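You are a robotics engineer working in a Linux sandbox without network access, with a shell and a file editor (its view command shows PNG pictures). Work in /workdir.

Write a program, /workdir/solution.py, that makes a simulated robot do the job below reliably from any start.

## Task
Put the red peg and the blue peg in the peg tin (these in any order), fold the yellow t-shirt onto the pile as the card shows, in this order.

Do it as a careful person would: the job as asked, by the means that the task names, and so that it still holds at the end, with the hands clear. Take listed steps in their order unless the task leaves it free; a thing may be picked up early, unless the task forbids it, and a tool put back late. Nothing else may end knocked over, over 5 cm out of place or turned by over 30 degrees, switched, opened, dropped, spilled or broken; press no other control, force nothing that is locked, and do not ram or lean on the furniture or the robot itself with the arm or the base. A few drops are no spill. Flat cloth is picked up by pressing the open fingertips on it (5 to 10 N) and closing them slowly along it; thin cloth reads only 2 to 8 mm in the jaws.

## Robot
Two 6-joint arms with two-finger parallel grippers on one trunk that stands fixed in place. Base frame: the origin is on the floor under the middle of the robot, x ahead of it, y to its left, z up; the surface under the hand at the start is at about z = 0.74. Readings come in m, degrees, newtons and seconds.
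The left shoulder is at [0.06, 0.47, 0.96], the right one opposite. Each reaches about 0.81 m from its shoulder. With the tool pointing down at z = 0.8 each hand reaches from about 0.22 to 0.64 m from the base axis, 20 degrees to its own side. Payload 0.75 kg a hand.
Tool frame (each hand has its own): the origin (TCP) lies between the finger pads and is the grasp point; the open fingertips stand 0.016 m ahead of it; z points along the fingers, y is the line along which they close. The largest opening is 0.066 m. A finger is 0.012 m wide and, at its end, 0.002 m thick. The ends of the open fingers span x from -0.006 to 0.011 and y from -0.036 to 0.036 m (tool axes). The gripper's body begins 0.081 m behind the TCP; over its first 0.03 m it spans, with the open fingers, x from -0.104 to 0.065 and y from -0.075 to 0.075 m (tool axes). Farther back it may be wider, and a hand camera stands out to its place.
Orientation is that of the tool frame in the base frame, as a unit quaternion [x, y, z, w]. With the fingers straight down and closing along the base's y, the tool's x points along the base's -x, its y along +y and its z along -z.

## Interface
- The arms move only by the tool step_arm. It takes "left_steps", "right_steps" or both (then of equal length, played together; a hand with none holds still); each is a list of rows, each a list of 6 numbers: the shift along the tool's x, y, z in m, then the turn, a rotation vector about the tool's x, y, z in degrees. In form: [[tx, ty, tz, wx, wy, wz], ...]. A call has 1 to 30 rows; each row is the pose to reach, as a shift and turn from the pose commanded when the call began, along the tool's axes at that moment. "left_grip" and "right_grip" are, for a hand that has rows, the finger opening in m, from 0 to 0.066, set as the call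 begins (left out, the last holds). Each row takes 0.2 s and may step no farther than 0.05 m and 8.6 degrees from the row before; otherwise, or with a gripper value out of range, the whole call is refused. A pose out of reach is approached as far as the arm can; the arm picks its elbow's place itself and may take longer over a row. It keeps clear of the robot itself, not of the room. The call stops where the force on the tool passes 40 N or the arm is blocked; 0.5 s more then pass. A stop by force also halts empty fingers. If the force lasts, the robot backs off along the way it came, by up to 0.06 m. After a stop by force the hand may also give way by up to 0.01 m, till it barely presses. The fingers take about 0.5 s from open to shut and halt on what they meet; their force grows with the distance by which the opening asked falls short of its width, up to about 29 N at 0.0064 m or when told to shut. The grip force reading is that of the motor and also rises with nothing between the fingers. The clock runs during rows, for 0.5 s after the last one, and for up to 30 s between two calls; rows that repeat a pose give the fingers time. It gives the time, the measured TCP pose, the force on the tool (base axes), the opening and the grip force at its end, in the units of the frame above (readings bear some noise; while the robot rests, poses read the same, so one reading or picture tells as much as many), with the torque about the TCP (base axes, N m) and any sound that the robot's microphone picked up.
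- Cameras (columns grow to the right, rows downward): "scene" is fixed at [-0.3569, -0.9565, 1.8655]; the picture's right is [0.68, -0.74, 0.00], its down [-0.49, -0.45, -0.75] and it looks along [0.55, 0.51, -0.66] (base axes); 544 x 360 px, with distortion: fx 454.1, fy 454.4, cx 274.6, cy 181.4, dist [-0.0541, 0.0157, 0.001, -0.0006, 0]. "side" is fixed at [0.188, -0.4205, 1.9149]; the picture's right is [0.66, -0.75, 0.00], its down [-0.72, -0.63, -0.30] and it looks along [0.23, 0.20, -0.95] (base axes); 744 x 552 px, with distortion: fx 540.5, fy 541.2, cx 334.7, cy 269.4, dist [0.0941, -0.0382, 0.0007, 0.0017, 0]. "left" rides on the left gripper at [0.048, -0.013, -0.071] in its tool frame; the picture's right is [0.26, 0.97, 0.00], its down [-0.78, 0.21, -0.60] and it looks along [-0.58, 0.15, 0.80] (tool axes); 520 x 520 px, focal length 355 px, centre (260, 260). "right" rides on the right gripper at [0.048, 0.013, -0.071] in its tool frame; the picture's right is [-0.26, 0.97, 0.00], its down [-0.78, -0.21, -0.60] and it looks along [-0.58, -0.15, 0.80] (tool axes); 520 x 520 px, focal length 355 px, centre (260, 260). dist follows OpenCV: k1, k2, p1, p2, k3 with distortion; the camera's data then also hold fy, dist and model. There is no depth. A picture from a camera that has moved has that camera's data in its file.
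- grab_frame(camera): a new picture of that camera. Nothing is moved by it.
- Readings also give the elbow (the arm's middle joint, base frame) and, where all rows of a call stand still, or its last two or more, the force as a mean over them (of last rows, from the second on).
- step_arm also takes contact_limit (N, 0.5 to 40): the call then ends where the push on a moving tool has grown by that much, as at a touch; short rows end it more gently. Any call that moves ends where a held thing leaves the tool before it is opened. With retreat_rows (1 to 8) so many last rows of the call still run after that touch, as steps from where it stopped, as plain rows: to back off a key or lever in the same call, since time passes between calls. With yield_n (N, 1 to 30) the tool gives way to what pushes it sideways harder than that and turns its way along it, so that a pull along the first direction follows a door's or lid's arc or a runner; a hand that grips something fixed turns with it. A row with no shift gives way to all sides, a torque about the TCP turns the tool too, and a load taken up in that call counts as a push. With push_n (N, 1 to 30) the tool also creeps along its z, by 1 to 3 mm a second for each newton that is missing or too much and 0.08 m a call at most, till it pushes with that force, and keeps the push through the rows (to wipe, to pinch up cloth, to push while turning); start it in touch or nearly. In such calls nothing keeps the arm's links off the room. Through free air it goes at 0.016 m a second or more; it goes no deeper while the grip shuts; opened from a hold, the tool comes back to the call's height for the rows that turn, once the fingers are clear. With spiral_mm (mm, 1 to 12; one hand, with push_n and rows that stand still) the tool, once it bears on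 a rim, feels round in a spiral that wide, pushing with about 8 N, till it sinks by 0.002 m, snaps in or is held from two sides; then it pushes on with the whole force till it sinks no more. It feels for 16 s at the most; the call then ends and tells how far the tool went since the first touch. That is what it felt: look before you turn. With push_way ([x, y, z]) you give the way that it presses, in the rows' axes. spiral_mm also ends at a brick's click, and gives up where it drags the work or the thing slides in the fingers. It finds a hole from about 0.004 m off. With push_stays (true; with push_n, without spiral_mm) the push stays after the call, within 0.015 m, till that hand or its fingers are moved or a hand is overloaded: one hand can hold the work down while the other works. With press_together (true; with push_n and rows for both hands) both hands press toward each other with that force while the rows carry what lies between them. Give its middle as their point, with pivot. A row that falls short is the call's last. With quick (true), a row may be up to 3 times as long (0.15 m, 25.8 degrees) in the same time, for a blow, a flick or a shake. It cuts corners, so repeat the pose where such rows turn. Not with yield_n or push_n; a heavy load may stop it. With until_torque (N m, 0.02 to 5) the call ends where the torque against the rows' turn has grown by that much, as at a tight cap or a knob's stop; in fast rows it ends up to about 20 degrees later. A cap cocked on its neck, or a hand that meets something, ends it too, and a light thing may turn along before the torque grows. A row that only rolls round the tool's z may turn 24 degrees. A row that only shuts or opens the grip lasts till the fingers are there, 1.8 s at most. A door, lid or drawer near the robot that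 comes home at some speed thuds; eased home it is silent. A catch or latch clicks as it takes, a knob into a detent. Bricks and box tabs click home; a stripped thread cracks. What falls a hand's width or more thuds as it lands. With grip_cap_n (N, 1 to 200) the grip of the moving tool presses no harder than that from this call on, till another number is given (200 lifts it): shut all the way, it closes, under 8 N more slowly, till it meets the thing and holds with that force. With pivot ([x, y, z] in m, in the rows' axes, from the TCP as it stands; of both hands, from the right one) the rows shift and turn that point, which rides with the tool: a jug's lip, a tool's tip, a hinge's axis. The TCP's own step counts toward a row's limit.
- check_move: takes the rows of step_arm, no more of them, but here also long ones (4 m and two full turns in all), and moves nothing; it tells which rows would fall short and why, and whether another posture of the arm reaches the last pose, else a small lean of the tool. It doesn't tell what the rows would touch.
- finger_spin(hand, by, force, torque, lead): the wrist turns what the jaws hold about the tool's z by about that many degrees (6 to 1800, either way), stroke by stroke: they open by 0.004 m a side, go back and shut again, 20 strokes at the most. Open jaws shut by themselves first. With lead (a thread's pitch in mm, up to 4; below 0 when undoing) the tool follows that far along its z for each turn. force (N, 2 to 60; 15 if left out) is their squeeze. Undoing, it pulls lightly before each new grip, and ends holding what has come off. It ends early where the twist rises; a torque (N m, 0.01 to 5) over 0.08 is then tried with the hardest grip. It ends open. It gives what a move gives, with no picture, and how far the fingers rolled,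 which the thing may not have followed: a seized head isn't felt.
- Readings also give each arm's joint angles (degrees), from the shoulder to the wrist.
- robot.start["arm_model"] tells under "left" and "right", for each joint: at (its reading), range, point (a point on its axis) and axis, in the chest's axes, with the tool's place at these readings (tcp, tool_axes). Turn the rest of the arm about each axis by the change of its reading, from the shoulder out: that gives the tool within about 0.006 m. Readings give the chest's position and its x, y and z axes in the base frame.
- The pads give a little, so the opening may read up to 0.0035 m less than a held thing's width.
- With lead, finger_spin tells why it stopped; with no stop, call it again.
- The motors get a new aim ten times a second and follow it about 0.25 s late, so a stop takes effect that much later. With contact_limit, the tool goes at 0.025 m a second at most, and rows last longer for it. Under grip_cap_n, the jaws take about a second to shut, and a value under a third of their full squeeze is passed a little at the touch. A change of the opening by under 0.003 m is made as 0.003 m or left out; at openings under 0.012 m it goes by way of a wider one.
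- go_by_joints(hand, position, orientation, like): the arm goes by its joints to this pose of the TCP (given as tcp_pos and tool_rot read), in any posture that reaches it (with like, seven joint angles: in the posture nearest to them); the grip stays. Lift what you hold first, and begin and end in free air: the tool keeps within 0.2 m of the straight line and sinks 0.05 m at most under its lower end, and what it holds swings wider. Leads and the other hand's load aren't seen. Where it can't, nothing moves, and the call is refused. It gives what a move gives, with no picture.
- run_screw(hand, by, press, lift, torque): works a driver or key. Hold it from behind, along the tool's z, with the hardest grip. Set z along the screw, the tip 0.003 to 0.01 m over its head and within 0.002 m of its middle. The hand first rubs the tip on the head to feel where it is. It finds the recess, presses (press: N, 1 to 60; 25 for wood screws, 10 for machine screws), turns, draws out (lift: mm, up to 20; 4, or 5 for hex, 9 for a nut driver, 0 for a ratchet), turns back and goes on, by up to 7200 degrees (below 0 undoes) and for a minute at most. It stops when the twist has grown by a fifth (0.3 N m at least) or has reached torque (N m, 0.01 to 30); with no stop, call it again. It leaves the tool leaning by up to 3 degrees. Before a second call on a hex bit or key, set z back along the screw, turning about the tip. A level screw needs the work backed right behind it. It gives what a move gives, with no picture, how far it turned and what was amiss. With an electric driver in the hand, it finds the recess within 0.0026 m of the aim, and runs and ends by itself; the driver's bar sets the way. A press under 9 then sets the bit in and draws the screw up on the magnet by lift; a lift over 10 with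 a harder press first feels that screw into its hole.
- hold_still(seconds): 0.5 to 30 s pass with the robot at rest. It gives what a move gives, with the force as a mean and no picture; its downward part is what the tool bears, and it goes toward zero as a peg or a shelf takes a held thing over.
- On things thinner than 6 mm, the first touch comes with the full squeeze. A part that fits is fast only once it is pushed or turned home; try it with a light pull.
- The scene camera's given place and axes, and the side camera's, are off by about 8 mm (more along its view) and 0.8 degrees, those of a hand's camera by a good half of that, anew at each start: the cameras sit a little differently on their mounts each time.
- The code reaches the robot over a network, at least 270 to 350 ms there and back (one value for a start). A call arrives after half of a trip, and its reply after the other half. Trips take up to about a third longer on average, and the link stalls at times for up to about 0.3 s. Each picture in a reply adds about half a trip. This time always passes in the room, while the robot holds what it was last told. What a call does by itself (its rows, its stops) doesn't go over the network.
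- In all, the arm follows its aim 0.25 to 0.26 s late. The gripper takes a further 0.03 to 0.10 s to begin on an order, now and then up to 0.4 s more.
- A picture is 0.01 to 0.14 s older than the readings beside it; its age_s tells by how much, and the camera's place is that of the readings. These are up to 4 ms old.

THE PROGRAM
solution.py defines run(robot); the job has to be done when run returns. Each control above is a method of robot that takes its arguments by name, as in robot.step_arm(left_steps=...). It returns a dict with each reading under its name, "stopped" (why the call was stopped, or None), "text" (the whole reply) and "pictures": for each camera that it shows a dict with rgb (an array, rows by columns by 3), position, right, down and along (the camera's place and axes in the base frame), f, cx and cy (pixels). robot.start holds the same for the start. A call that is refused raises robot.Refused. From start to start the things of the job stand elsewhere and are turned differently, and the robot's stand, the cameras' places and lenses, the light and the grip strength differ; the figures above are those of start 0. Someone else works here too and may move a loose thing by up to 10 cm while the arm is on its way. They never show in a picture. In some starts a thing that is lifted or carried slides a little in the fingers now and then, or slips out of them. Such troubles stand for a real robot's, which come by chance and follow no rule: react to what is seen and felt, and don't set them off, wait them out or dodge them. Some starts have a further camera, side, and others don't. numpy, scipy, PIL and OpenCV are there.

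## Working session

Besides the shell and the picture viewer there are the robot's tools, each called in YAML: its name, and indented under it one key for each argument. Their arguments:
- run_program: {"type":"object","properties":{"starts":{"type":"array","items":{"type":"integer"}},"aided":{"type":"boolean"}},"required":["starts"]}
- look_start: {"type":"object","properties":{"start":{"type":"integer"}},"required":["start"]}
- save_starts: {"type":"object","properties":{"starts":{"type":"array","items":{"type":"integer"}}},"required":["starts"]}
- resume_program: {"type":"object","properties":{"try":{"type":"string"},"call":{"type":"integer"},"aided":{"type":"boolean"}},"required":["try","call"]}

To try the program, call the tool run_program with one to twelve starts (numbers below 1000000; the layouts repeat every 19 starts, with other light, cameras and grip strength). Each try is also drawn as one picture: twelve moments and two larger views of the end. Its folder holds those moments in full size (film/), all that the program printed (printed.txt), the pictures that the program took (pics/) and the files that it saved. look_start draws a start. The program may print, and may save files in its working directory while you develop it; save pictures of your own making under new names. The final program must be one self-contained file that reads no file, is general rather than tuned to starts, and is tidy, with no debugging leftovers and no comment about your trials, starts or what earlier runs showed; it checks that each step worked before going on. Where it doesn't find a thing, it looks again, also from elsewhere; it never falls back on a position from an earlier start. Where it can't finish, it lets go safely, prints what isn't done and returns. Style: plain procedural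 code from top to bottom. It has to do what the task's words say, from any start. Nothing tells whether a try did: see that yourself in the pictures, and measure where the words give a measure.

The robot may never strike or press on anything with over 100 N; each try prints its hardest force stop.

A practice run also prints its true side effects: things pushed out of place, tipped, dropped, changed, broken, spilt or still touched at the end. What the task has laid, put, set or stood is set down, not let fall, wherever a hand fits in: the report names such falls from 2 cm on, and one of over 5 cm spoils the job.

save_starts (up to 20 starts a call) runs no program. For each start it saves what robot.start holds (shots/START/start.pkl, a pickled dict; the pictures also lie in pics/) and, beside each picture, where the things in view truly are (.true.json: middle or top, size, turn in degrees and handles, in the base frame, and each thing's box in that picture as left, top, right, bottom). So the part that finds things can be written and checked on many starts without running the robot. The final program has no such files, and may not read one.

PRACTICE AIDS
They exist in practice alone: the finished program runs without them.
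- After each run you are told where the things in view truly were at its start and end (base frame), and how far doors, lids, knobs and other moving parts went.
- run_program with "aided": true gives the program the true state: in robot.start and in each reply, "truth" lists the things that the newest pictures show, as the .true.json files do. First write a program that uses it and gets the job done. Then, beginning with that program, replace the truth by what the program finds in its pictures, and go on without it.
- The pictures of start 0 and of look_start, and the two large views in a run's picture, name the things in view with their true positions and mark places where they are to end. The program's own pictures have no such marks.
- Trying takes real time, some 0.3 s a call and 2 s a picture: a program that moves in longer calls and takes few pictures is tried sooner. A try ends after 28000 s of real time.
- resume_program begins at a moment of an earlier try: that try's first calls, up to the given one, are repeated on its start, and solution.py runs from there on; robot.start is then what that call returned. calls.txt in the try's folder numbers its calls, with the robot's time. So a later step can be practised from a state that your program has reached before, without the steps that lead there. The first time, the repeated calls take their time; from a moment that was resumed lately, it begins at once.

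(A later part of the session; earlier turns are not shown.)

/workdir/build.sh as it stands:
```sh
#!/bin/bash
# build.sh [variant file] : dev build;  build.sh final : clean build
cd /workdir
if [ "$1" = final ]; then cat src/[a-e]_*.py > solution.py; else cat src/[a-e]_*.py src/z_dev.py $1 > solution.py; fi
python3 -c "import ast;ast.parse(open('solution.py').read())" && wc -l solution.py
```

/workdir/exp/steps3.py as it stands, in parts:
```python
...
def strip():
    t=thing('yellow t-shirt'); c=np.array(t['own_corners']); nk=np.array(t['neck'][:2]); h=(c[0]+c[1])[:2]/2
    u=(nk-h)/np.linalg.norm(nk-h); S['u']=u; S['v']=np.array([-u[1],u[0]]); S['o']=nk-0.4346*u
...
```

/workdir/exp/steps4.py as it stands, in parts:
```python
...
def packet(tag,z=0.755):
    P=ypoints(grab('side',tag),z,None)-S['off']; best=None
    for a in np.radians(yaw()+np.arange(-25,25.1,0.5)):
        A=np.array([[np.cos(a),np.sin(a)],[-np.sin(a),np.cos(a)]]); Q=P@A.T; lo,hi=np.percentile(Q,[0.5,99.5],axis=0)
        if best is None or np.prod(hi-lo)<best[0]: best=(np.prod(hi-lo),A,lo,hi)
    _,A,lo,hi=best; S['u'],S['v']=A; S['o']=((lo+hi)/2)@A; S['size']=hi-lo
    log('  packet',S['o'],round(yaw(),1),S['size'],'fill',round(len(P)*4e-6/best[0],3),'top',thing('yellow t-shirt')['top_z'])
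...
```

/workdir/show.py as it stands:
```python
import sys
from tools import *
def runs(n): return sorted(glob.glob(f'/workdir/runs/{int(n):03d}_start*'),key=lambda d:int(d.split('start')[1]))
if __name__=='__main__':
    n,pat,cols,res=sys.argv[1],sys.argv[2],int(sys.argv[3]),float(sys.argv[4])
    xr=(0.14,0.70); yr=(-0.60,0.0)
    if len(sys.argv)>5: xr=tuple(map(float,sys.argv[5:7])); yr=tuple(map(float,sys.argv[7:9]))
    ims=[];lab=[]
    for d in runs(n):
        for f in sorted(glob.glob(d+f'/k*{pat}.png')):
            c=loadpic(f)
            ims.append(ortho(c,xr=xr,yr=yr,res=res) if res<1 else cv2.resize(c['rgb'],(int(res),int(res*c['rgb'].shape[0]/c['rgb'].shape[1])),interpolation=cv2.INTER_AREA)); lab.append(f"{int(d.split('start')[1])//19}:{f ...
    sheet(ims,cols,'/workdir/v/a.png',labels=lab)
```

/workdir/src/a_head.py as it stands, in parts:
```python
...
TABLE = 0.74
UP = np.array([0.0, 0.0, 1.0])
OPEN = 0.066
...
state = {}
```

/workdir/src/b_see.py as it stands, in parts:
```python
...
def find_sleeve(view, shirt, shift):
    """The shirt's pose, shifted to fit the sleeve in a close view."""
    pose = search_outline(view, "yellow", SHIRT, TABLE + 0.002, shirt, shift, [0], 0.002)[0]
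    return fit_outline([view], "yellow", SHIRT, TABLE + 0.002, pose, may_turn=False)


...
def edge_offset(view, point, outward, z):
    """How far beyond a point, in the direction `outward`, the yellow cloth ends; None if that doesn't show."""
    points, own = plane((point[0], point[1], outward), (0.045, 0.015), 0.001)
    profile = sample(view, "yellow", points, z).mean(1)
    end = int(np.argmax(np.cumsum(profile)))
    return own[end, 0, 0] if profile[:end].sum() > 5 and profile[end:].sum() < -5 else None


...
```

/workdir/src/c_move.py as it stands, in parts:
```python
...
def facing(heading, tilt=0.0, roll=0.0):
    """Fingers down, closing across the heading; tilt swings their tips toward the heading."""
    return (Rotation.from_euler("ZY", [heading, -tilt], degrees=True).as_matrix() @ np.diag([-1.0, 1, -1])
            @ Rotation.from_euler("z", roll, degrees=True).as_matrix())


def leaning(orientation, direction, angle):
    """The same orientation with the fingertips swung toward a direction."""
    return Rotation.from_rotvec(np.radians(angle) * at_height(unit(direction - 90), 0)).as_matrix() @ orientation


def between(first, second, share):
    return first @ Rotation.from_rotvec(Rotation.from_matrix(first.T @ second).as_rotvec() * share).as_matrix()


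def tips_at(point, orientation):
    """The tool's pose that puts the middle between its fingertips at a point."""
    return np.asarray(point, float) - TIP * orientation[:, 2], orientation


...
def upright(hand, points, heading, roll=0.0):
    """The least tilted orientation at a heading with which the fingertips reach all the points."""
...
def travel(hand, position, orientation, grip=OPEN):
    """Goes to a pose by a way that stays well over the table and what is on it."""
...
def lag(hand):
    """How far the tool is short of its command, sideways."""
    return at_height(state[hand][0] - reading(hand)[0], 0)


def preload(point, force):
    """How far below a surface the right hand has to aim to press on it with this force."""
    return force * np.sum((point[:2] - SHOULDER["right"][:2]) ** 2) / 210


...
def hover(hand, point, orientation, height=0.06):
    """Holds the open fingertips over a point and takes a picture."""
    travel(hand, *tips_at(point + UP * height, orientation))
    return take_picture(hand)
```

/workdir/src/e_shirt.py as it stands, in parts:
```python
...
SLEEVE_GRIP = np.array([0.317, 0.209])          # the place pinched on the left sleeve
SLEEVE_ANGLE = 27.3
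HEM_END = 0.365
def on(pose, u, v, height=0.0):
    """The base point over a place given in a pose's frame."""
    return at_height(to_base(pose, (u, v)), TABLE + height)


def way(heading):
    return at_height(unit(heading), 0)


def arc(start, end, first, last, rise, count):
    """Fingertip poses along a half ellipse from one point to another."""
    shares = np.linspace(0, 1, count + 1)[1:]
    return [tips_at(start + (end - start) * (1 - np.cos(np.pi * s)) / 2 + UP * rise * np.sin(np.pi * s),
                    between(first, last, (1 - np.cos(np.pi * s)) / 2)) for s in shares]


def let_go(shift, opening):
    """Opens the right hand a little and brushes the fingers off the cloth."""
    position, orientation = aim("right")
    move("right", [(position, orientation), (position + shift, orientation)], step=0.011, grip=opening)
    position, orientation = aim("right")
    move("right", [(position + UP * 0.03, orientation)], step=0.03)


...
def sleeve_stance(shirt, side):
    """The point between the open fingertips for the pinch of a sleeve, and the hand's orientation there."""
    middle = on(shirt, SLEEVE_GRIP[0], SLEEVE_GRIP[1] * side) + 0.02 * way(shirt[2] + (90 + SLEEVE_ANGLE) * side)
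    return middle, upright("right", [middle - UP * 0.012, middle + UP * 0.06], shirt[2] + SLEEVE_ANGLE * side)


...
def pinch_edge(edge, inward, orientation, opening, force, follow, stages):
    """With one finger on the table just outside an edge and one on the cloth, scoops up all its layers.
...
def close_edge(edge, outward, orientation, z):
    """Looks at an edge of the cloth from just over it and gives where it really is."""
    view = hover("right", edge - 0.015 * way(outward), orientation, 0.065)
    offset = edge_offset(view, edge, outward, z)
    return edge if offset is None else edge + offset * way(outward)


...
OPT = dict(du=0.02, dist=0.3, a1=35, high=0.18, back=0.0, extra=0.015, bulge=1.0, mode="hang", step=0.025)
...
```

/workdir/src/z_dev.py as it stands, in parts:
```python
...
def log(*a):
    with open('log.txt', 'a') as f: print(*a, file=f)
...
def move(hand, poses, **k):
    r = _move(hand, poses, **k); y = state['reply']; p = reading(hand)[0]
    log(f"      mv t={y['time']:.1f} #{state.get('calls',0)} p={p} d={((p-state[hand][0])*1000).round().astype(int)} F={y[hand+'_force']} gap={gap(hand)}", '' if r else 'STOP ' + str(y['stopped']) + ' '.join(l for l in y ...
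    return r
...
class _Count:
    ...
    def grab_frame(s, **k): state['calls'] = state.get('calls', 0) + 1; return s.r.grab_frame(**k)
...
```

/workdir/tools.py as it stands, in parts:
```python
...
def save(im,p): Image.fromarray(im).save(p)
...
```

View /workdir/v/a.png

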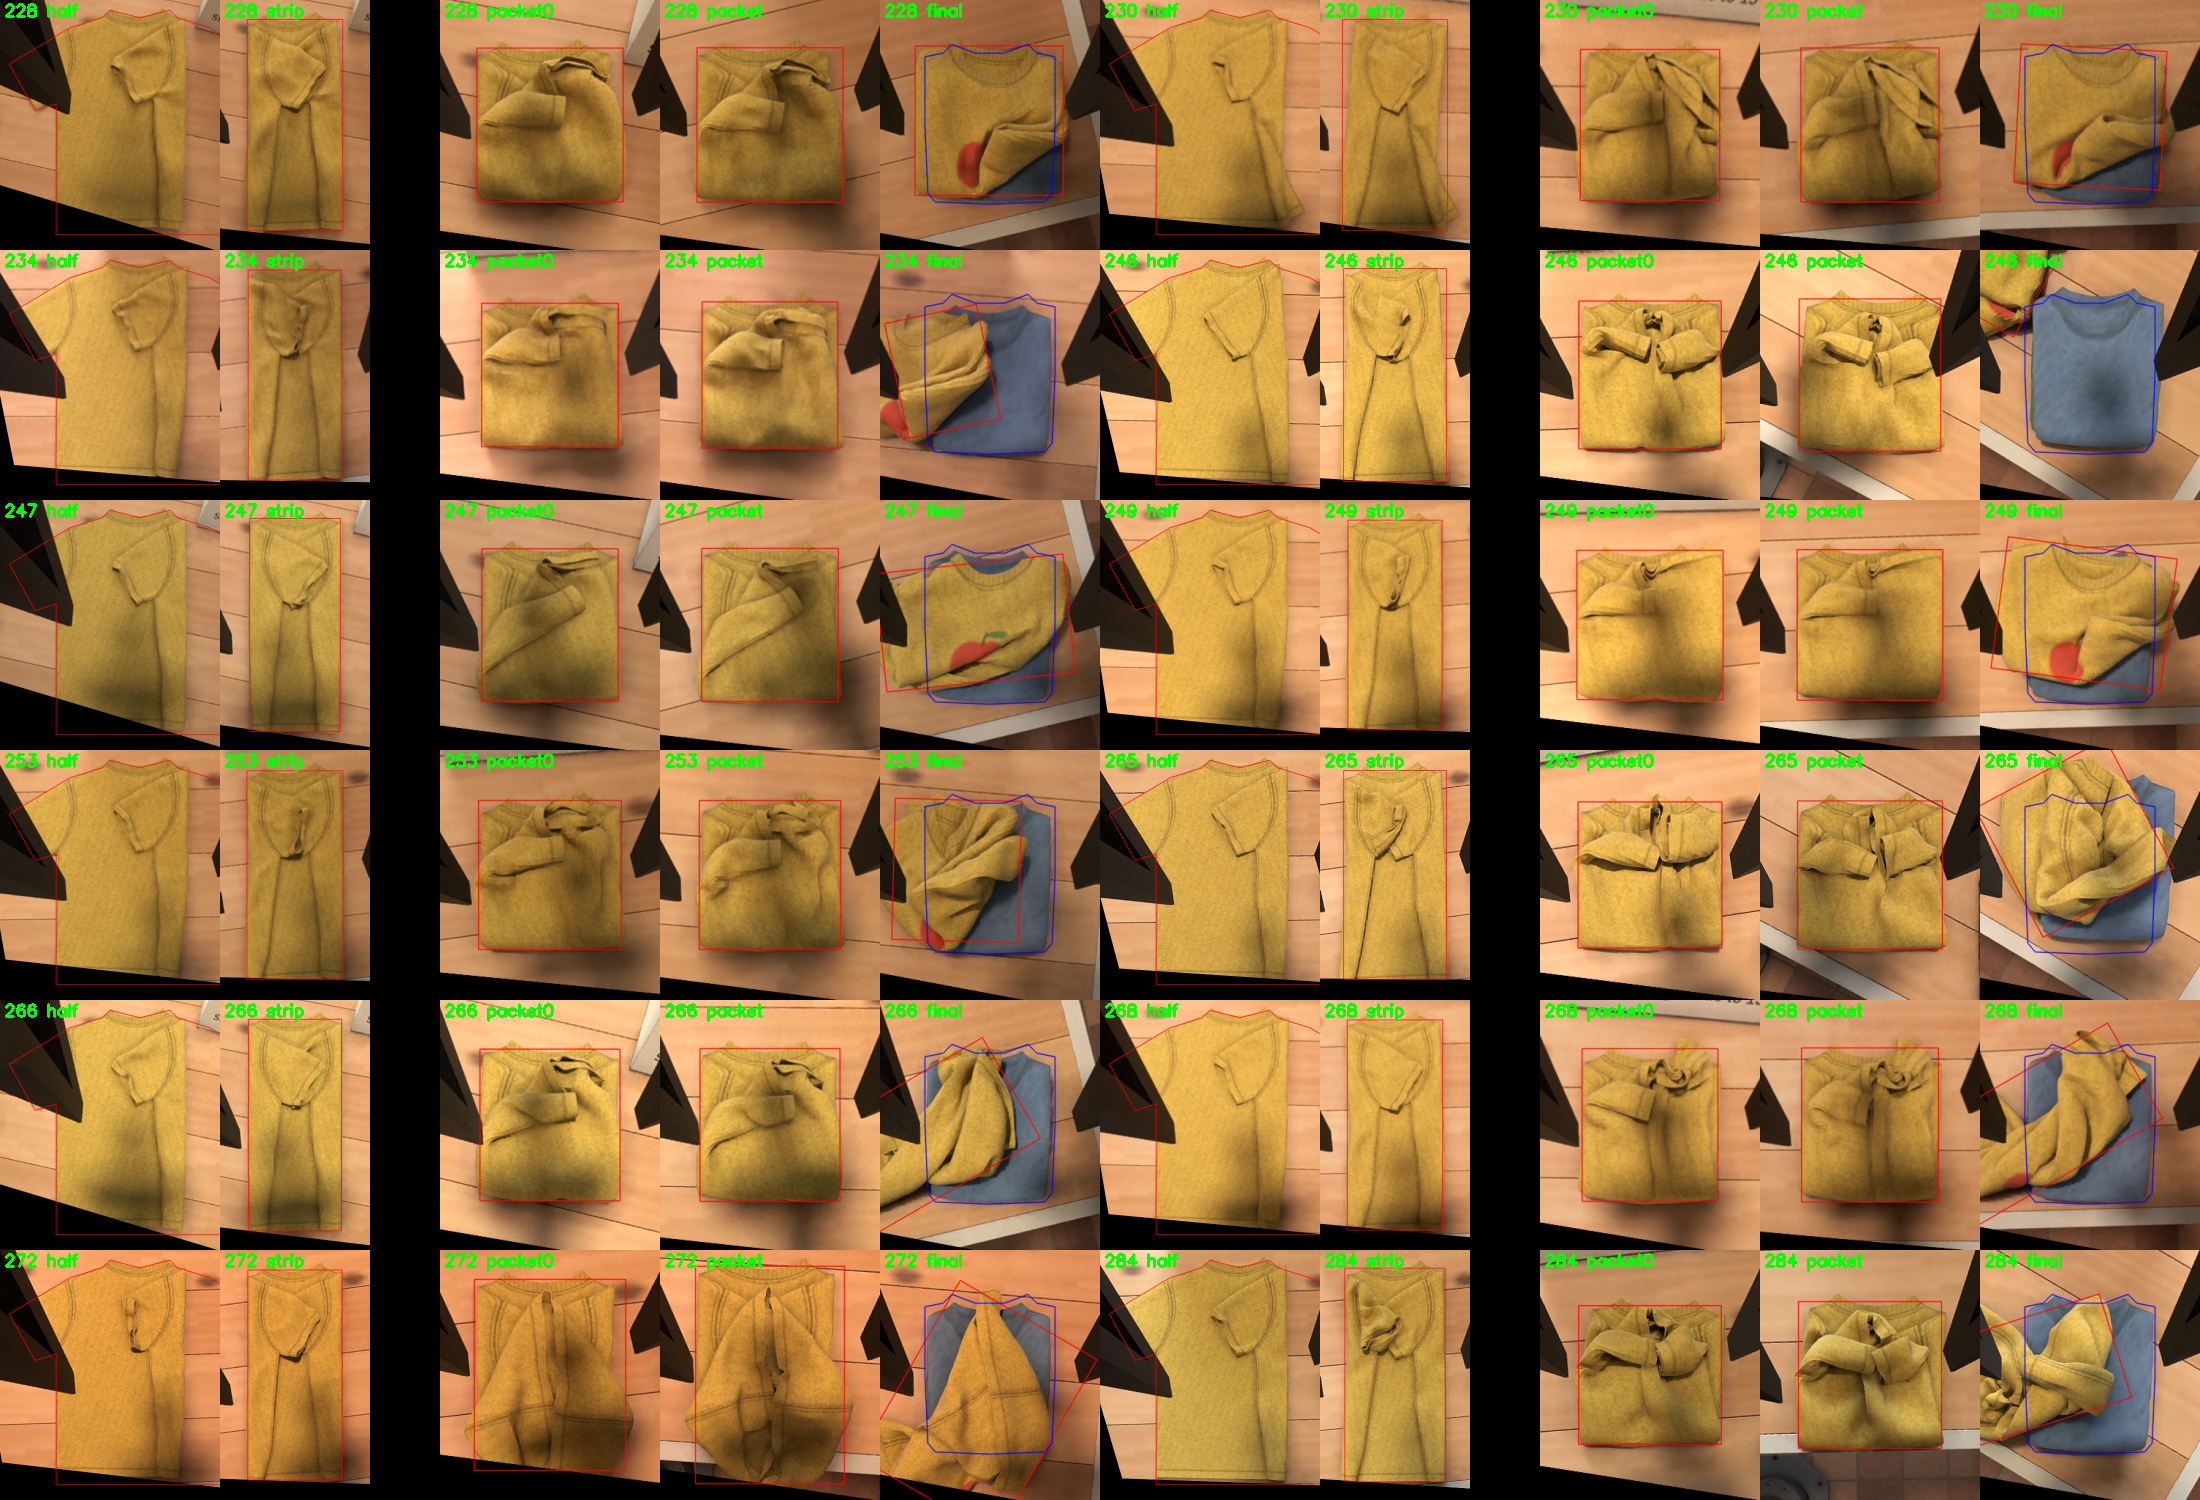

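```bash
cd /workdir; cat show2.py; ls runs/011_start2 runs/011_start2/pics | head -60; sed -n 1,60p exp/steps6.py | cut -c1-220; cat runs/011_start2/solution.py 2>/dev/null | tail -40 | cut -c1-220
```

```text
import sys
from tools import *
from show import runs
def off(d):
    for l in open(d+'/log.txt'):
        if 'side offset' in l: return np.array([float(t) for t in l.split('[')[1].split(']')[0].split()])
    return np.zeros(2)
def view(d,tag,c,z,half=(0.155,0.135),res=0.001,box=None):
    f=glob.glob(d+f'/k*_{tag}_side.png')
    if not f: return np.zeros((int(2*half[0]/res),int(2*half[1]/res),3),np.uint8)
    o=off(d)+c; im=ortho(loadpic(f[0]),z=z,xr=(o[0]-half[0],o[0]+half[0]),yr=(o[1]-half[1],o[1]+half[1]),res=res).copy()
    if box is not None:
        a=np.radians(box); u=np.array([np.cos(a),np.sin(a)]); v=np.array([-u[1],u[0]])
        P=np.array([s*0.1145*u+t*0.0945*v for s,t in ((1,1),(1,-1),(-1,-1),(-1,1))])
        cv2.polylines(im,[np.int32(np.stack([(half[1]-P[:,1])/res,(half[0]-P[:,0])/res],-1))],True,(255,0,255),1)
    return im
if __name__=='__main__':
    R=runs(sys.argv[1]); ims=[];lab=[]
    for part in (R[:6],R[6:]):
        for tag in sys.argv[2].split(','):
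            for d in part:
                c,z,b={'h':((0.6,-0.235),0.76,None),'s':((0.385,-0.25),0.76,None)}.get(tag,((0.379,-0.637),0.795,-3))
                ims.append(view(d,tag,c,z,box=b)); lab.append(f"{int(d.split('start')[1])//19}{tag}")
            for _ in range(6-len(part) if part else 0): ims.append(ims[-1]*0); lab.append('')
    sheet(ims,6,'/workdir/v/a.png',labels=lab)
runs/011_start2:
calls.txt
film
film.png
k01_a_side.json
k01_a_side.png
k02_h_side.json
k02_h_side.png
k03_s_side.json
k03_s_side.png
k04_dragged_scene.json
k04_dragged_scene.png
k05_z_side.json
k05_z_side.png
k06_z_scene.json
k06_z_scene.png
log.txt
pics
printed.txt
solution.py

runs/011_start2/pics:
000_left.json
000_left.png
000_right.json
000_right.png
000_scene.json
000_scene.png
000_side.json
000_side.png
002_side.json
002_side.png
010_side.json
010_side.png
018_side.json
018_side.png
025_side.json
025_side.png
036_side.json
036_side.png
043_side.json
043_side.png
053_scene.json
053_scene.png
057_side.json
057_side.png
058_scene.json
058_scene.png
def preload(p,F=7.0):
    r=np.linalg.norm(np.array(p)[:2]-SH['right'][:2]); return F*r*r/210
def edgepinch(E,n,R,w=0.066,out=0.012,F=7.0,follow=1.0,stages=(0.66,0.36)):
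    y=R[:,1]*np.sign(-R[:,1]@n); cs=-y@n; depth=preload(E,F)
    def at(g,s,dz): return tcp(E-n*out+n*s+[0,0,dz]-y*g/2,R)
    move([(at(w,0,0.07),R),(at(w,0,0.035),R)],grip=w); show('near')
    e=at(w,0,0)-measured('right')[0]; e[2]=0; e*=0.7
    move([(at(w,0,-depth)+e,R)],step=0.012,hold=1); show('press')
    for g in w*np.array(stages):
        move([(at(g,(w-g)*cs*follow,-depth)+e,R)],step=0.02,grip=float(g)); show('closing')
    move([(at(0.008,(w-0.008)*cs*follow,-depth)+e,R)],step=0.02,grip=0.0,hold=2); show('pinch')
    return (w-0.008)*cs*follow-out
def hemup(k=0.4,w=0.05,out=0.012,end=0.385,tilt=1,follow=0.8,step=0.03,quick=False,back=0.0):
    R=tool_rot(yaw(),tilt,-90)
    e=edgepinch(W(0,0,TZ+0.001),D([1,0]),R,w=w,out=out,follow=follow,stages=(0.5,))
    b=np.array([end+0.025-e,0]); R1=lean(W(b[0]+0.03,0,TZ+0.03),yaw(),roll=-90)
    if quick: move(arc(np.array([e,0]),b,R,R1,k*0.19,z1=0.035,n=4),step=0.15,turn=25,quick=True)
    else: move(arc(np.array([e,0]),b,R,R1,k*0.19,z1=0.03,n=10),step=step)
    show('carried')
    move([(S['right'][0],R1),(S['right'][0]+D([0.03,0])+[0,0,0.008],R1)],step=0.012,grip=0.025); show('open')
def rollover(pile,a0=-20,a1=35,w=0.066,h=0.14,follow=0.7,over=0.10,du=0.0,extra=0.035,high=0.0):
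    hw=S['size'][1]/2; R=sidetool(a0)
    e=edgepinch(W(du,hw,TZ+0.001),D([0,-1]),R,w=w,follow=follow,F=8)
    v0=hw-e; vm=-hw-(2*hw-e)*0.75; up,vp=L(pile[:2]); pts=[]; R1=sidetool(a1)
    for q in np.linspace(0,1,9)[1:]:
        s=(1-np.cos(np.pi*q*0.75))/(1-np.cos(np.pi*0.75)); Rt=slerp(R,R1,q)
        z=h*np.sin(np.pi*q*0.75) if q<0.67 else h+(over-h)*(q-0.67)/0.33
        pts.append((tcp(W(du,v0+(vm-v0)*s,TZ+0.005+z),Rt),Rt))
    end=vp-hw+e-extra
    pts+=[(tcp(W(du+up/2,vp+0.05,TZ+over),R1),R1),(tcp(W(du+up,vp-0.02,TZ+over-0.008+high/2),R1),R1)]
    if high: pts+=[(tcp(W(du+up,end,TZ+0.06+high),R1),R1)]
    pts+=[(tcp(W(du+up,end,TZ+0.06),R1),R1)]
    move(pts,step=0.03); show('dragged'); grab('scene','dragged')
    p=S['right'][0]
    move([(p,R1),(p+D([0,-e-0.015])+[0,0,0.01],R1)],step=0.012,grip=0.035); show('open')
def away(tag):
    p,R=S['right']
    move([(p+[0,0,0.08],R),((0.47,-0.08,0.93),tool_rot(0))],step=0.049,turn=8.5); grab('side',tag); grab('scene',tag); marks()
        move([(at(g,(w-g)*cs*follow,-depth)+e,R)],step=0.02,grip=float(g)); show('closing')
    move([(at(0.008,(w-0.008)*cs*follow,-depth)+e,R)],step=0.02,grip=0.0,hold=2); show('pinch')
    return (w-0.008)*cs*follow-out
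def hemup(k=0.4,w=0.05,out=0.012,end=0.385,tilt=1,follow=0.8,step=0.03,quick=False,back=0.0):
    R=tool_rot(yaw(),tilt,-90)
    e=edgepinch(W(0,0,TZ+0.001),D([1,0]),R,w=w,out=out,follow=follow,stages=(0.5,))
    b=np.array([end+0.025-e,0]); R1=lean(W(b[0]+0.03,0,TZ+0.03),yaw(),roll=-90)
    if quick: move(arc(np.array([e,0]),b,R,R1,k*0.19,z1=0.035,n=4),step=0.15,turn=25,quick=True)
    else: move(arc(np.array([e,0]),b,R,R1,k*0.19,z1=0.03,n=10),step=step)
    show('carried')
    move([(S['right'][0],R1),(S['right'][0]+D([0.03,0])+[0,0,0.008],R1)],step=0.012,grip=0.025); show('open')
def rollover(pile,a0=-20,a1=35,w=0.066,h=0.14,follow=0.7,over=0.10,du=0.0,extra=0.035,high=0.0):
    hw=S['size'][1]/2; R=sidetool(a0)
    e=edgepinch(W(du,hw,TZ+0.001),D([0,-1]),R,w=w,follow=follow,F=8)
    v0=hw-e; vm=-hw-(2*hw-e)*0.75; up,vp=L(pile[:2]); pts=[]; R1=sidetool(a1)
    for q in np.linspace(0,1,9)[1:]:
        s=(1-np.cos(np.pi*q*0.75))/(1-np.cos(np.pi*0.75)); Rt=slerp(R,R1,q)
        z=h*np.sin(np.pi*q*0.75) if q<0.67 else h+(over-h)*(q-0.67)/0.33
        pts.append((tcp(W(du,v0+(vm-v0)*s,TZ+0.005+z),Rt),Rt))
    end=vp-hw+e-extra
    pts+=[(tcp(W(du+up/2,vp+0.05,TZ+over),R1),R1),(tcp(W(du+up,vp-0.02,TZ+over-0.008+high/2),R1),R1)]
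    if high: pts+=[(tcp(W(du+up,end,TZ+0.06+high),R1),R1)]
    pts+=[(tcp(W(du+up,end,TZ+0.06),R1),R1)]
    move(pts,step=0.03); show('dragged'); grab('scene','dragged')
    p=S['right'][0]
    move([(p,R1),(p+D([0,-e-0.015])+[0,0,0.01],R1)],step=0.012,grip=0.035); show('open')
def away(tag):
    p,R=S['right']
    move([(p+[0,0,0.08],R),((0.47,-0.08,0.93),tool_rot(0))],step=0.049,turn=8.5); grab('side',tag); grab('scene',tag); marks()
def run(robot):
    init(robot); V=variant(); frame(); calib()
    for sg in (-1,1):
        side(sg,over=([0.012,0.024][V%2],0),short=0.02)
        if sg<0: grab('side'); refit([1,2,4])
    grab('side'); strip(); slide(S['o']+[0.03,0],yaw(),z=0.0,at=(0.2,0))
    clear(); packet('a'); S['o']=S['o']-S['u']*S['size'][0]/2; pile=(0.379,-0.637,-3)
    hemup(**[dict(k=0.15),dict(k=0.28),dict(k=0.4,quick=True),dict(k=0.7,quick=True),dict(k=0.28,w=0.066),dict(k=1.0)][V//2]); clear(); packet('h')
    slide((pile[0]+0.0,pile[1]+0.39),pile[2],z=0.006); clear(); packet('s')
    P=dict(du=[0,0.02,0.04][V%3],**[dict(),dict(extra=0.06),dict(high=0.05,over=0.12),dict(over=0.075,h=0.16,a1=44)][V%4])
    rollover(pile,**P); away('z')
```

```bash
cd /workdir && python3 show2.py 011 h,z; cp v/a.png v/b.png; python3 -c "
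from PIL import Image
im=Image.open('v/b.png'); print(im.size); im.resize((im.width*5//6,im.height*5//6)).save('v/b.png')"
```

```text
(1620, 1244)
```

View /workdir/v/b.png

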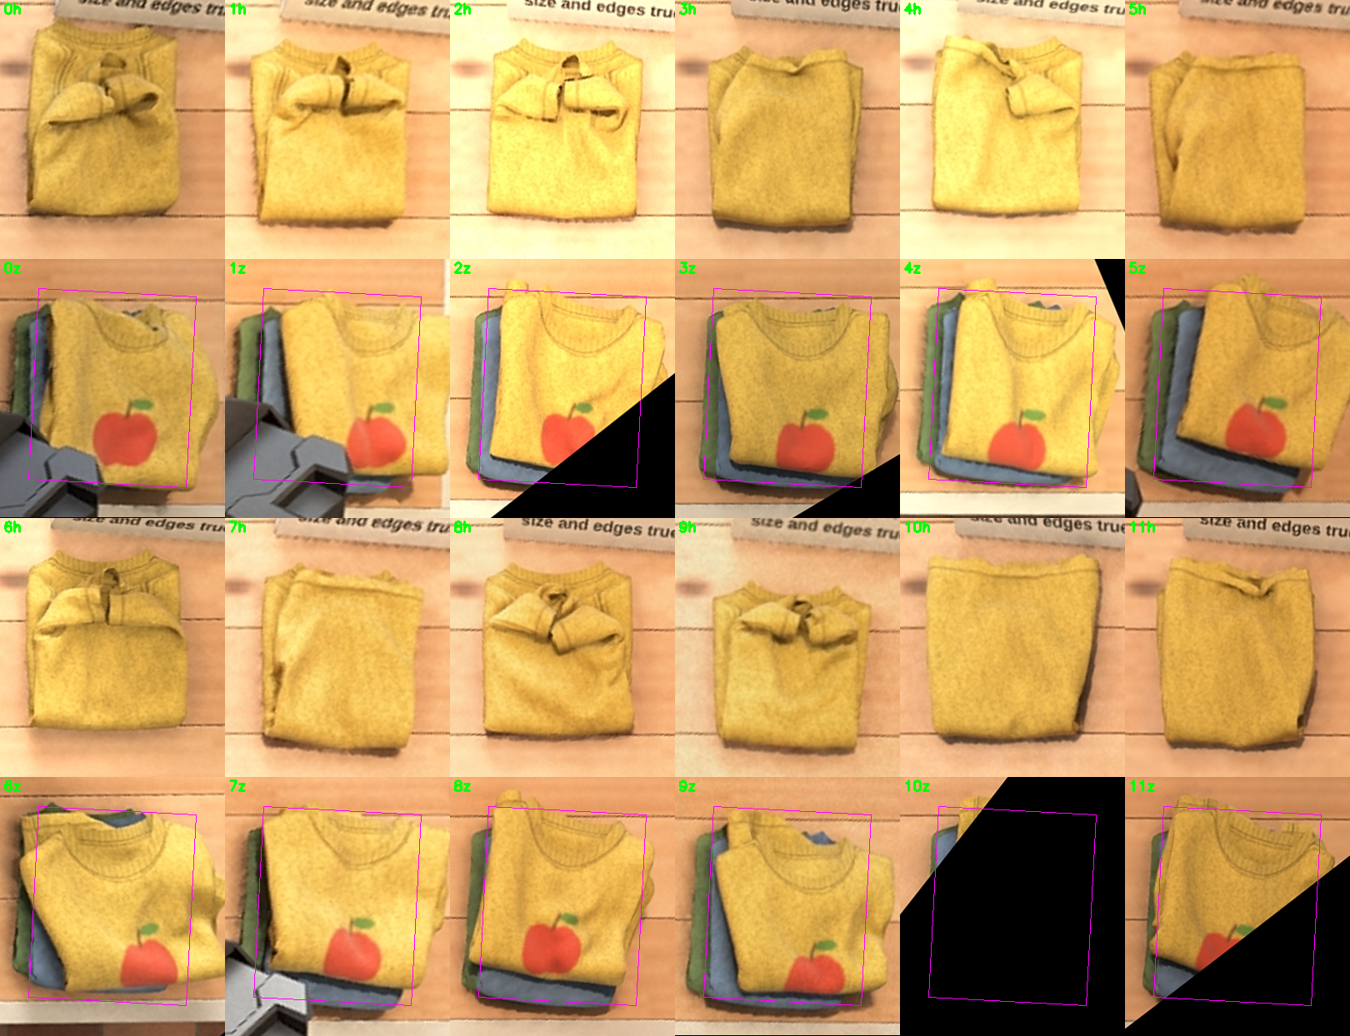

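```bash
cd /workdir && grep -n -A8 "def sidetool\|def side(" runs/011_start2/solution.py | cut -c1-240 | head -50; grep -n -B1 -A3 "def tool_rot" runs/011_start2/solution.py; tail -14 runs/011_start59/log.txt | cut -c1-200; tail -17 runs/015_start228/log.txt | cut -c1-200; grep -h -B3 -A3 STOP runs/015_start246/log.txt | cut -c1-200
```

```text
107:def side(sg,w=0.04,e=0.025,t=0.55,k=0.4,brush=0.03,short=0.015,over=(0,0),idx=None):
108-    C=np.array([0.255,0.205*sg]); B=np.array([0.3465,0.2523*sg]); al=(B-C)/np.linalg.norm(B-C); n=np.array([al[1]*sg,-al[0]*sg])
109-    inner=C+(B-C)*t+n*e; hd=sg*27.3; g=inner.copy()
110-    if idx is not None: g=g+idx-B
111-    mid=g-n*w/2; R=lean(W(*mid,TZ),hd+yaw())
112-    land(W(*mid,TZ),R,w,then=[D(n)*w/2]); move([],hold=3,grip=0.0); show('pinch')
113-    d=abs(inner[1])-F; b=np.array([inner[0],sg*(F-d+short)]); o=b+[over[0],-sg*over[1]]
114-    R1=lean(W(*(b+[over[0],0]),TZ+0.02),-hd+yaw())
115-    pts=arc(g,o,R,R1,k*d,z1=0.024)
--
194:def sidetool(a):
195-    return Rot.from_rotvec(np.radians(a)*D([1,0])).as_matrix()@tool_rot(yaw())
196-def edgepinch(E,n,R,w=0.066,out=0.012,depth=0.007,follow=1.0):
197-    y=R[:,1]*np.sign(-R[:,1]@n); cs=-y@n
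198-    def at(g,s,dz): return tcp(E-n*out+n*s+[0,0,dz]-y*g/2,R)
199-    move([(at(w,0,0.07),R),(at(w,0,0.035),R)],grip=w); show('near')
200-    e=at(w,0,0)-measured('right')[0]; e[2]=0; e*=0.7
201-    move([(at(w,0,-depth)+e,R)],step=0.012,hold=1); show('press')
202-    for g in (w*0.66,w*0.36):
6-    with open('log.txt','a') as f: print(*a,file=f)
7:def tool_rot(heading, tilt=0.0, roll=0.0):
8-    return Rot.from_euler('ZY',[heading,-tilt],degrees=True).as_matrix() @ np.diag([-1.,1,-1]) @ Rot.from_euler('z',roll,degrees=True).as_matrix()
9-def measured(hand):
10-    r=S['last']; return np.array(r[hand+'_tcp_pos']), Rot.from_quat(r[hand+'_tool_rot']).as_matrix()
carried t=57.4/422 p=[ 0.6528 -0.2299  0.7842] p-c=[-6.1  2.6 -0.1] F=[-12.4, -6.6, 3.2] gap=0.0037 gf=32.7  
open t=59.7/446 p=[ 0.6871 -0.2294  0.7908] p-c=[-1.8  4.  -1.5] F=[-16.8, -7.0, 1.9] gap=0.0245 gf=0.0  
  packet [ 0.5914 -0.2319] -0.2 [0.2001 0.172 ] fill 0.952 top 0.791
slide press t=70.4/470 p=[ 0.5905 -0.228   0.7668] p-c=[-0.9  3.9  4.8] F=[-10.5, -5.1, 6.3] gap=0.0657 gf=0.0  
slid t=73.7/553 p=[ 0.384  -0.2456  0.7658] p-c=[5.  1.4 3.8] F=[8.4, 5.1, 2.3] gap=0.0654 gf=0.0  
  packet [ 0.382  -0.2491] -5.7 [0.2003 0.1742] fill 0.975 top 0.785
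near t=82.2/584 p=[ 0.3879 -0.1771  0.8068] p-c=[-1.3 -1.3  4.5] F=[-5.8, -6.0, 2.5] gap=0.0654 gf=0.0  
press t=84.2/592 p=[ 0.3893 -0.1756  0.7673] p-c=[-0.9 -0.6  7.7] F=[-10.2, -10.0, 11.9] gap=0.0645 gf=0.0  
closing t=85.3/604 p=[ 0.3895 -0.1745  0.7635] p-c=[-0.2  4.7  7.8] F=[-0.8, 1.1, 11.1] gap=0.0425 gf=0.0  
closing t=86.4/621 p=[ 0.3913 -0.1749  0.7605] p-c=[1.9 8.  8.2] F=[2.7, 7.1, 12.8] gap=0.0232 gf=0.0  
pinch t=87.9/646 p=[ 0.3926 -0.1772  0.7614] p-c=[ 3.5  8.6 11.8] F=[4.1, 5.9, 14.0] gap=0.0074 gf=33.2  
dragged t=94.3/761 p=[ 0.3688 -0.7362  0.8051] p-c=[ 0.4  7.4 -6.4] F=[-5.7, 9.5, 3.2] gap=0.0068 gf=33.6  
open t=97.8/825 p=[ 0.3651 -0.7767  0.813 ] p-c=[ 0.7  7.8 -8.5] F=[-6.3, 10.9, 2.0] gap=0.0347 gf=0.1  
  marks ER,EL,BL,BR,neck [[139, -335], [79, -464], [72, -360], [69, -416], [131, -393]] 0.824
107.3 #57 measure_cloth(view,0.7520,[  0.432  -0.336 -13.674]) -> ([  0.429  -0.34  -13.674],[0.211 0.2  ],#)
      mv t=110.4 #58 p=[ 0.3296 -0.6886  0.9924] d=[-2  3 -3] F=[-7.5, 4.9, -1.0] gap=0.066  
110.4 #59 find_pile(view) -> [  0.339  -0.715 -13.663]
      mv t=114.2 #60 p=[ 0.4703 -0.2574  0.8241] d=[1 0 3] F=[-3.2, -1.7, 2.1] gap=0.066  
114.2 #61 edge_offset(view,[ 0.472 -0.248  0.741],76.3260,0.7480) -> 0.0060
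      mv t=115.7 #62 p=[ 0.4712 -0.2563  0.8044] d=[ 1 -1  2] F=[-4.3, -3.1, 2.0] gap=0.066  
      mv t=117.5 #63 p=[ 0.473  -0.2542  0.7665] d=[3 1 8] F=[-8.7, -6.0, 11.6] gap=0.0652  
      mv t=118.5 #64 p=[ 0.4724 -0.254   0.7627] d=[4 5 8] F=[6.1, 5.5, 10.9] gap=0.0424  
      mv t=120.0 #65 p=[ 0.4723 -0.2565  0.7595] d=[5 6 8] F=[8.0, 7.0, 10.3] gap=0.0236  
      mv t=121.4 #66 p=[ 0.4748 -0.2599  0.7606] d=[ 8  6 12] F=[5.5, 3.9, 13.3] gap=0.0072  
121.4 #66 pinch_edge[..] -> 0.0262
      mv t=127.5 #67 p=[ 0.3405 -0.8071  0.8088] d=[ 6 11 -4] F=[-5.0, 11.4, 3.3] gap=0.0044  
      mv t=129.5 #68 p=[ 0.327  -0.8517  0.8174] d=[ 2  6 -6] F=[-7.5, 14.0, 1.1] gap=0.0344  
      mv t=130.5 #69 p=[ 0.3261 -0.8511  0.832 ] d=[  1   7 -21] F=[-0.6, 0.2, -4.8] gap=0.0344  
      mv t=132.7 #70 p=[ 0.3279 -0.6819  1.045 ] d=[ 3  2 -9] F=[2.0, -1.0, -3.5] gap=0.0656  
FINAL [6. 1.] 0.0 [204. 202.] 0.839
132.7 #71 measure_cloth(view,0.7940,[  0.339  -0.715 -13.663]) -> ([  0.345  -0.715 -13.663],[0.204 0.202],#)
      mv t=29.7 #15 p=[ 0.6783 -0.4938  0.8145] d=[ 0  7 -1] F=[4.3, -0.7, 2.7] gap=0.0659  
29.7 #16 find_sleeve(view,[ 0.361 -0.294  3.365],0.0300) -> [ 0.356 -0.292  3.365]
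      mv t=32.3 #17 p=[ 0.6719 -0.4923  0.7656] d=[-2  6 -2] F=[-13.2, 0.2, 2.5] gap=0.04  
      mv t=34.6 #18 p=[ 0.6848 -0.4932  0.7593] d=[0 0 0] F=[-16.2, -1.2, 11.9] gap=0.0397 STOP Noneright hand out of reach, approached as far as the arm can: row 7 (row 7: joint 2 at its end (1 is at
      mv t=37.0 #19 p=[ 0.6866 -0.484   0.7595] d=[2 9 0] F=[1.3, 0.7, 11.5] gap=0.0038  
      mv t=41.6 #20 p=[ 0.6626 -0.2713  0.757 ] d=[ -5   2 -15] F=[15.8, 3.7, 1.7] gap=0.0035  
      mv t=43.3 #21 p=[ 0.6561 -0.2395  0.7608] d=[ -9   4 -15] F=[-15.0, -5.9, 1.8] gap=0.0195  
--
      mv t=119.3 #60 p=[ 0.4518 -0.2457  0.8142] d=[-7  2 -7] F=[-3.2, -1.8, 2.2] gap=0.0653  
119.3 #61 edge_offset(view,[ 0.455 -0.239  0.741],118.0016,0.7480) -> -0.0050
      mv t=121.0 #62 p=[ 0.4585 -0.2518  0.7967] d=[-5  4 -6] F=[2.1, 1.3, 3.1] gap=0.0653  
      mv t=123.0 #63 p=[ 0.4596 -0.2511  0.7722] d=[0 0 0] F=[-1.8, -0.7, 3.0] gap=0.0646 STOP stopped in row 5 (right hand): the force on the tool passed its limit at 40 N (the readings are from afte
      mv t=124.3 #64 p=[ 0.4622 -0.2525  0.7684] d=[-7 10 13] F=[-13.7, -1.8, 23.2] gap=0.0432  
      mv t=125.4 #65 p=[ 0.462  -0.2483  0.7646] d=[-8 17 12] F=[-15.5, -1.1, 20.6] gap=0.0218  
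      mv t=126.9 #66 p=[ 0.4721 -0.2572  0.7647] d=[ 0 11 15] F=[-8.3, -1.7, 19.6] gap=0.0064  
126.9 #66 pinch_edge[..] -> 0.0262
      mv t=131.6 #67 p=[ 0.5853 -0.4946  0.8603] d=[0 0 0] F=[12.0, -2.8, -5.0] gap=0.0058 STOP Noneright hand out of reach, approached as far as the arm can: row 19 (row 19: joint 2 at its end (1 is 
      mv t=133.1 #68 p=[ 0.5905 -0.4977  0.8804] d=[0 0 0] F=[0.1, 0.6, 1.5] gap=0.0349 STOP Noneright hand out of reach, approached as far as the arm can: row 3 (row 3: joint 2 at its end (1 is at th
      mv t=134.2 #69 p=[ 0.5886 -0.4981  0.8841] d=[0 0 0] F=[-6.4, 1.7, 1.8] gap=0.0349 STOP Noneright hand out of reach, approached as far as the arm can: row 1 (row 1: joint 2 at its end (1 is at t
      mv t=136.4 #70 p=[ 0.4805 -0.6588  1.0396] d=[  1  -3 -15] F=[2.1, -0.4, -2.0] gap=0.0659  
FINAL [167. 121.] -30.0 [184. 145.] 0.755
136.4 #71 measure_cloth(view,0.7940,[ 0.511 -0.669 30.125]) -> ([ 0.595 -0.48   0.125],[0.184 0.145],#)
```

```bash
cd /workdir && cat > var/common.py <<'E'

def watch(target, heading=-70, distance=0.42, tilt=35):
    orientation = facing(heading, tilt)
    offset = np.array([0.048 - 0.44 * distance, -(0.013 - 0.115 * distance), 0.89 * distance - 0.071])
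    travel("left", np.array(target) - orientation @ offset, orientation)

def snap(tag, cam='left'):
    im = state['robot'].grab_frame(camera=cam)['pictures'][cam]['rgb']; state['n'] = state.get('n', 0) + 1
    if cam == 'left': im = im[::-1, ::-1][130:, 30:490]
    cv2.imwrite(f"o{state['n']:02d}_{tag}.png", np.ascontiguousarray(im[..., ::-1]))

def filmed(path, tag, at, **k):
    last = 0
    for n, i in enumerate(list(at) + [len(path)]):
        ok = move("right", path[last:i], **k); last = i
        if i < len(path): snap(tag + str(n + 1))
    return ok

_mc2 = measure_cloth
def measure_cloth(*a):
    r = _mc2(*a)
    if r is not None: state['size'] = r[1]
    return r
E
cat > var/v2.py <<'E'

def pinch_flat(middle, inward, first):
    move("right", [tips_at(middle + UP * z, first) for z in (0.025, 0.012)], step=0.03, grip=0.04)
    pressed = middle + 0.7 * lag("right") - UP * min(0.008, preload(middle, 6))
    move("right", [tips_at(p, first) for p in (pressed, pressed, pressed + inward)], step=0.007, hold=1)
    move("right", [], grip=0.0, hold=3)

def fold_corner(shirt, side):
    u = OPT['cu']
    edge = on(shirt, u, 0.167 * side)
    first = upright("right", [edge - UP * 0.01, edge + UP * 0.06], shirt[2])
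    view = hover("right", edge, first)
    offset = edge_offset(view, edge, shirt[2] + 90 * side, TABLE + 0.002) or 0.0
    inward = way(shirt[2] - 90 * side)
    edge = edge - offset * inward
    pinch_flat(edge + 0.005 * inward, 0.02 * inward, first)
    start = edge + 0.025 * inward
    end = edge + (0.167 - 0.025 + OPT['cv']) * inward + UP * 0.015
    last = upright("right", [end], shirt[2])
    move("right", arc(start + UP * 0.006, end, first, last, 0.03, 6), step=0.02)
    let_go(0.03 * inward + UP * 0.004, 0.02)

def fold_side(shirt, side):
    if OPT['corner']: fold_corner(shirt, side)
    view = hover("right", *sleeve_stance(shirt, side))
    seen = find_sleeve(view, shirt, 0.03)
    middle, first = sleeve_stance(seen, side)
    inward = 0.02 * way(shirt[2] - (90 - SLEEVE_ANGLE) * side)
    pinch_flat(middle, inward, first)
    reach = SLEEVE_GRIP[1] - OPT['F']
    end = on(seen, SLEEVE_GRIP[0], (OPT['F'] - reach + 0.02) * side, 0.017)
    last = upright("right", [end + 0.02 * way(shirt[2])], shirt[2] - SLEEVE_ANGLE * side)
    beyond = end + OPT['ou'] * way(shirt[2]) + UP * 0.007
    move("right", arc(middle + inward + UP * 0.008, beyond, first, last, 0.4 * reach, 8) + [tips_at(end, last)], step=0.02)
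    let_go(0.03 * way(shirt[2] - 90 * side) + UP * 0.004, 0.02)
    return True

def fold_hem_up(strip, length):
    watch(on(strip, 0, 0, 0.07), -80)
    first = facing(strip[2], 1, -90)
    hem = close_edge(on(strip, -length / 2, 0, 0.001), strip[2] + 180, first, TABLE + 0.004)
    depth = pinch_edge(hem, way(strip[2]), first, 0.05, 7, 0.8, [0.5])
    end = hem + way(strip[2]) * (HEM_END + 0.025 - depth) + UP * 0.03
    last = upright("right", [end + 0.03 * way(strip[2])], strip[2], -90)
    filmed(arc(hem + way(strip[2]) * depth + UP * 0.007, end, first, last, 0.19, 10), 'hem', (3, 5), step=0.03)
    let_go(0.03 * way(strip[2]) + UP * 0.008, 0.025)
    return True

def turn_onto_pile(packet, width, pile):
    grip = OPT["du"]
    watch(on(packet, 0, -0.08, 0.06), -75, 0.52)
    first = leaning(facing(packet[2]), packet[2] - 90, 20)
    edge = close_edge(on(packet, grip, width / 2, 0.001), packet[2] + 90, first, TABLE + 0.008)
    depth = pinch_edge(edge, way(packet[2] - 90), first, OPEN, 8, 0.7, [0.66, 0.36])
    span = width - depth
    last = leaning(facing(pile[2]), pile[2] + 90, OPT["a1"])
    start = edge + way(packet[2] - 90) * depth
    path = []
    h, over = OPT['h'], OPT['over']
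    for q in np.linspace(0, 1, 9)[1:]:
        s = (1 - np.cos(np.pi * q * 0.75)) / (1 - np.cos(np.pi * 0.75))
        z = h * np.sin(np.pi * q * 0.75) if q < 0.67 else h + (over - h) * (q - 0.67) / 0.33
        path.append(tips_at(start + way(packet[2] - 90) * 1.75 * span * s + UP * (0.004 + z), between(first, last, q)))
    path += [tips_at(on(pile, grip, 0.05, over), last), tips_at(on(pile, grip, -0.02, over - 0.008), last),
             tips_at(on(pile, grip, depth - width / 2 - OPT['extra'], 0.06), last)]
    filmed(path, 'roll', (4, 6, 8), step=0.03)
    let_go(way(pile[2] - 90) * (depth + 0.015) + UP * 0.01, 0.035)
    return True

def variant():
    global put_pegs_in_tin
    put_pegs_in_tin = lambda: []
    n = K // 19 % 12
    OPT.update(dist=0.39, h=0.15, over=0.10, extra=0.018, corner=False, cu=0.035)
    OPT.update([dict(F=0.088, ou=0.026), dict(F=0.09, ou=0.01, corner=True, cv=0.0), dict(F=0.088, ou=0.01, corner=True, cv=0.015), dict(F=0.09, ou=0.033)][n // 3])
    OPT.update([dict(du=0.0), dict(du=0.02), dict(du=0.0, h=0.175)][n % 3])
    log('VARIANT', n, OPT)
E
./build.sh "var/common.py var/v2.py"; python3 -c "
print([(24+v)*19+2 for v in range(12)])"
```

```text
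992 solution.py
[458, 477, 496, 515, 534, 553, 572, 591, 610, 629, 648, 667]
```

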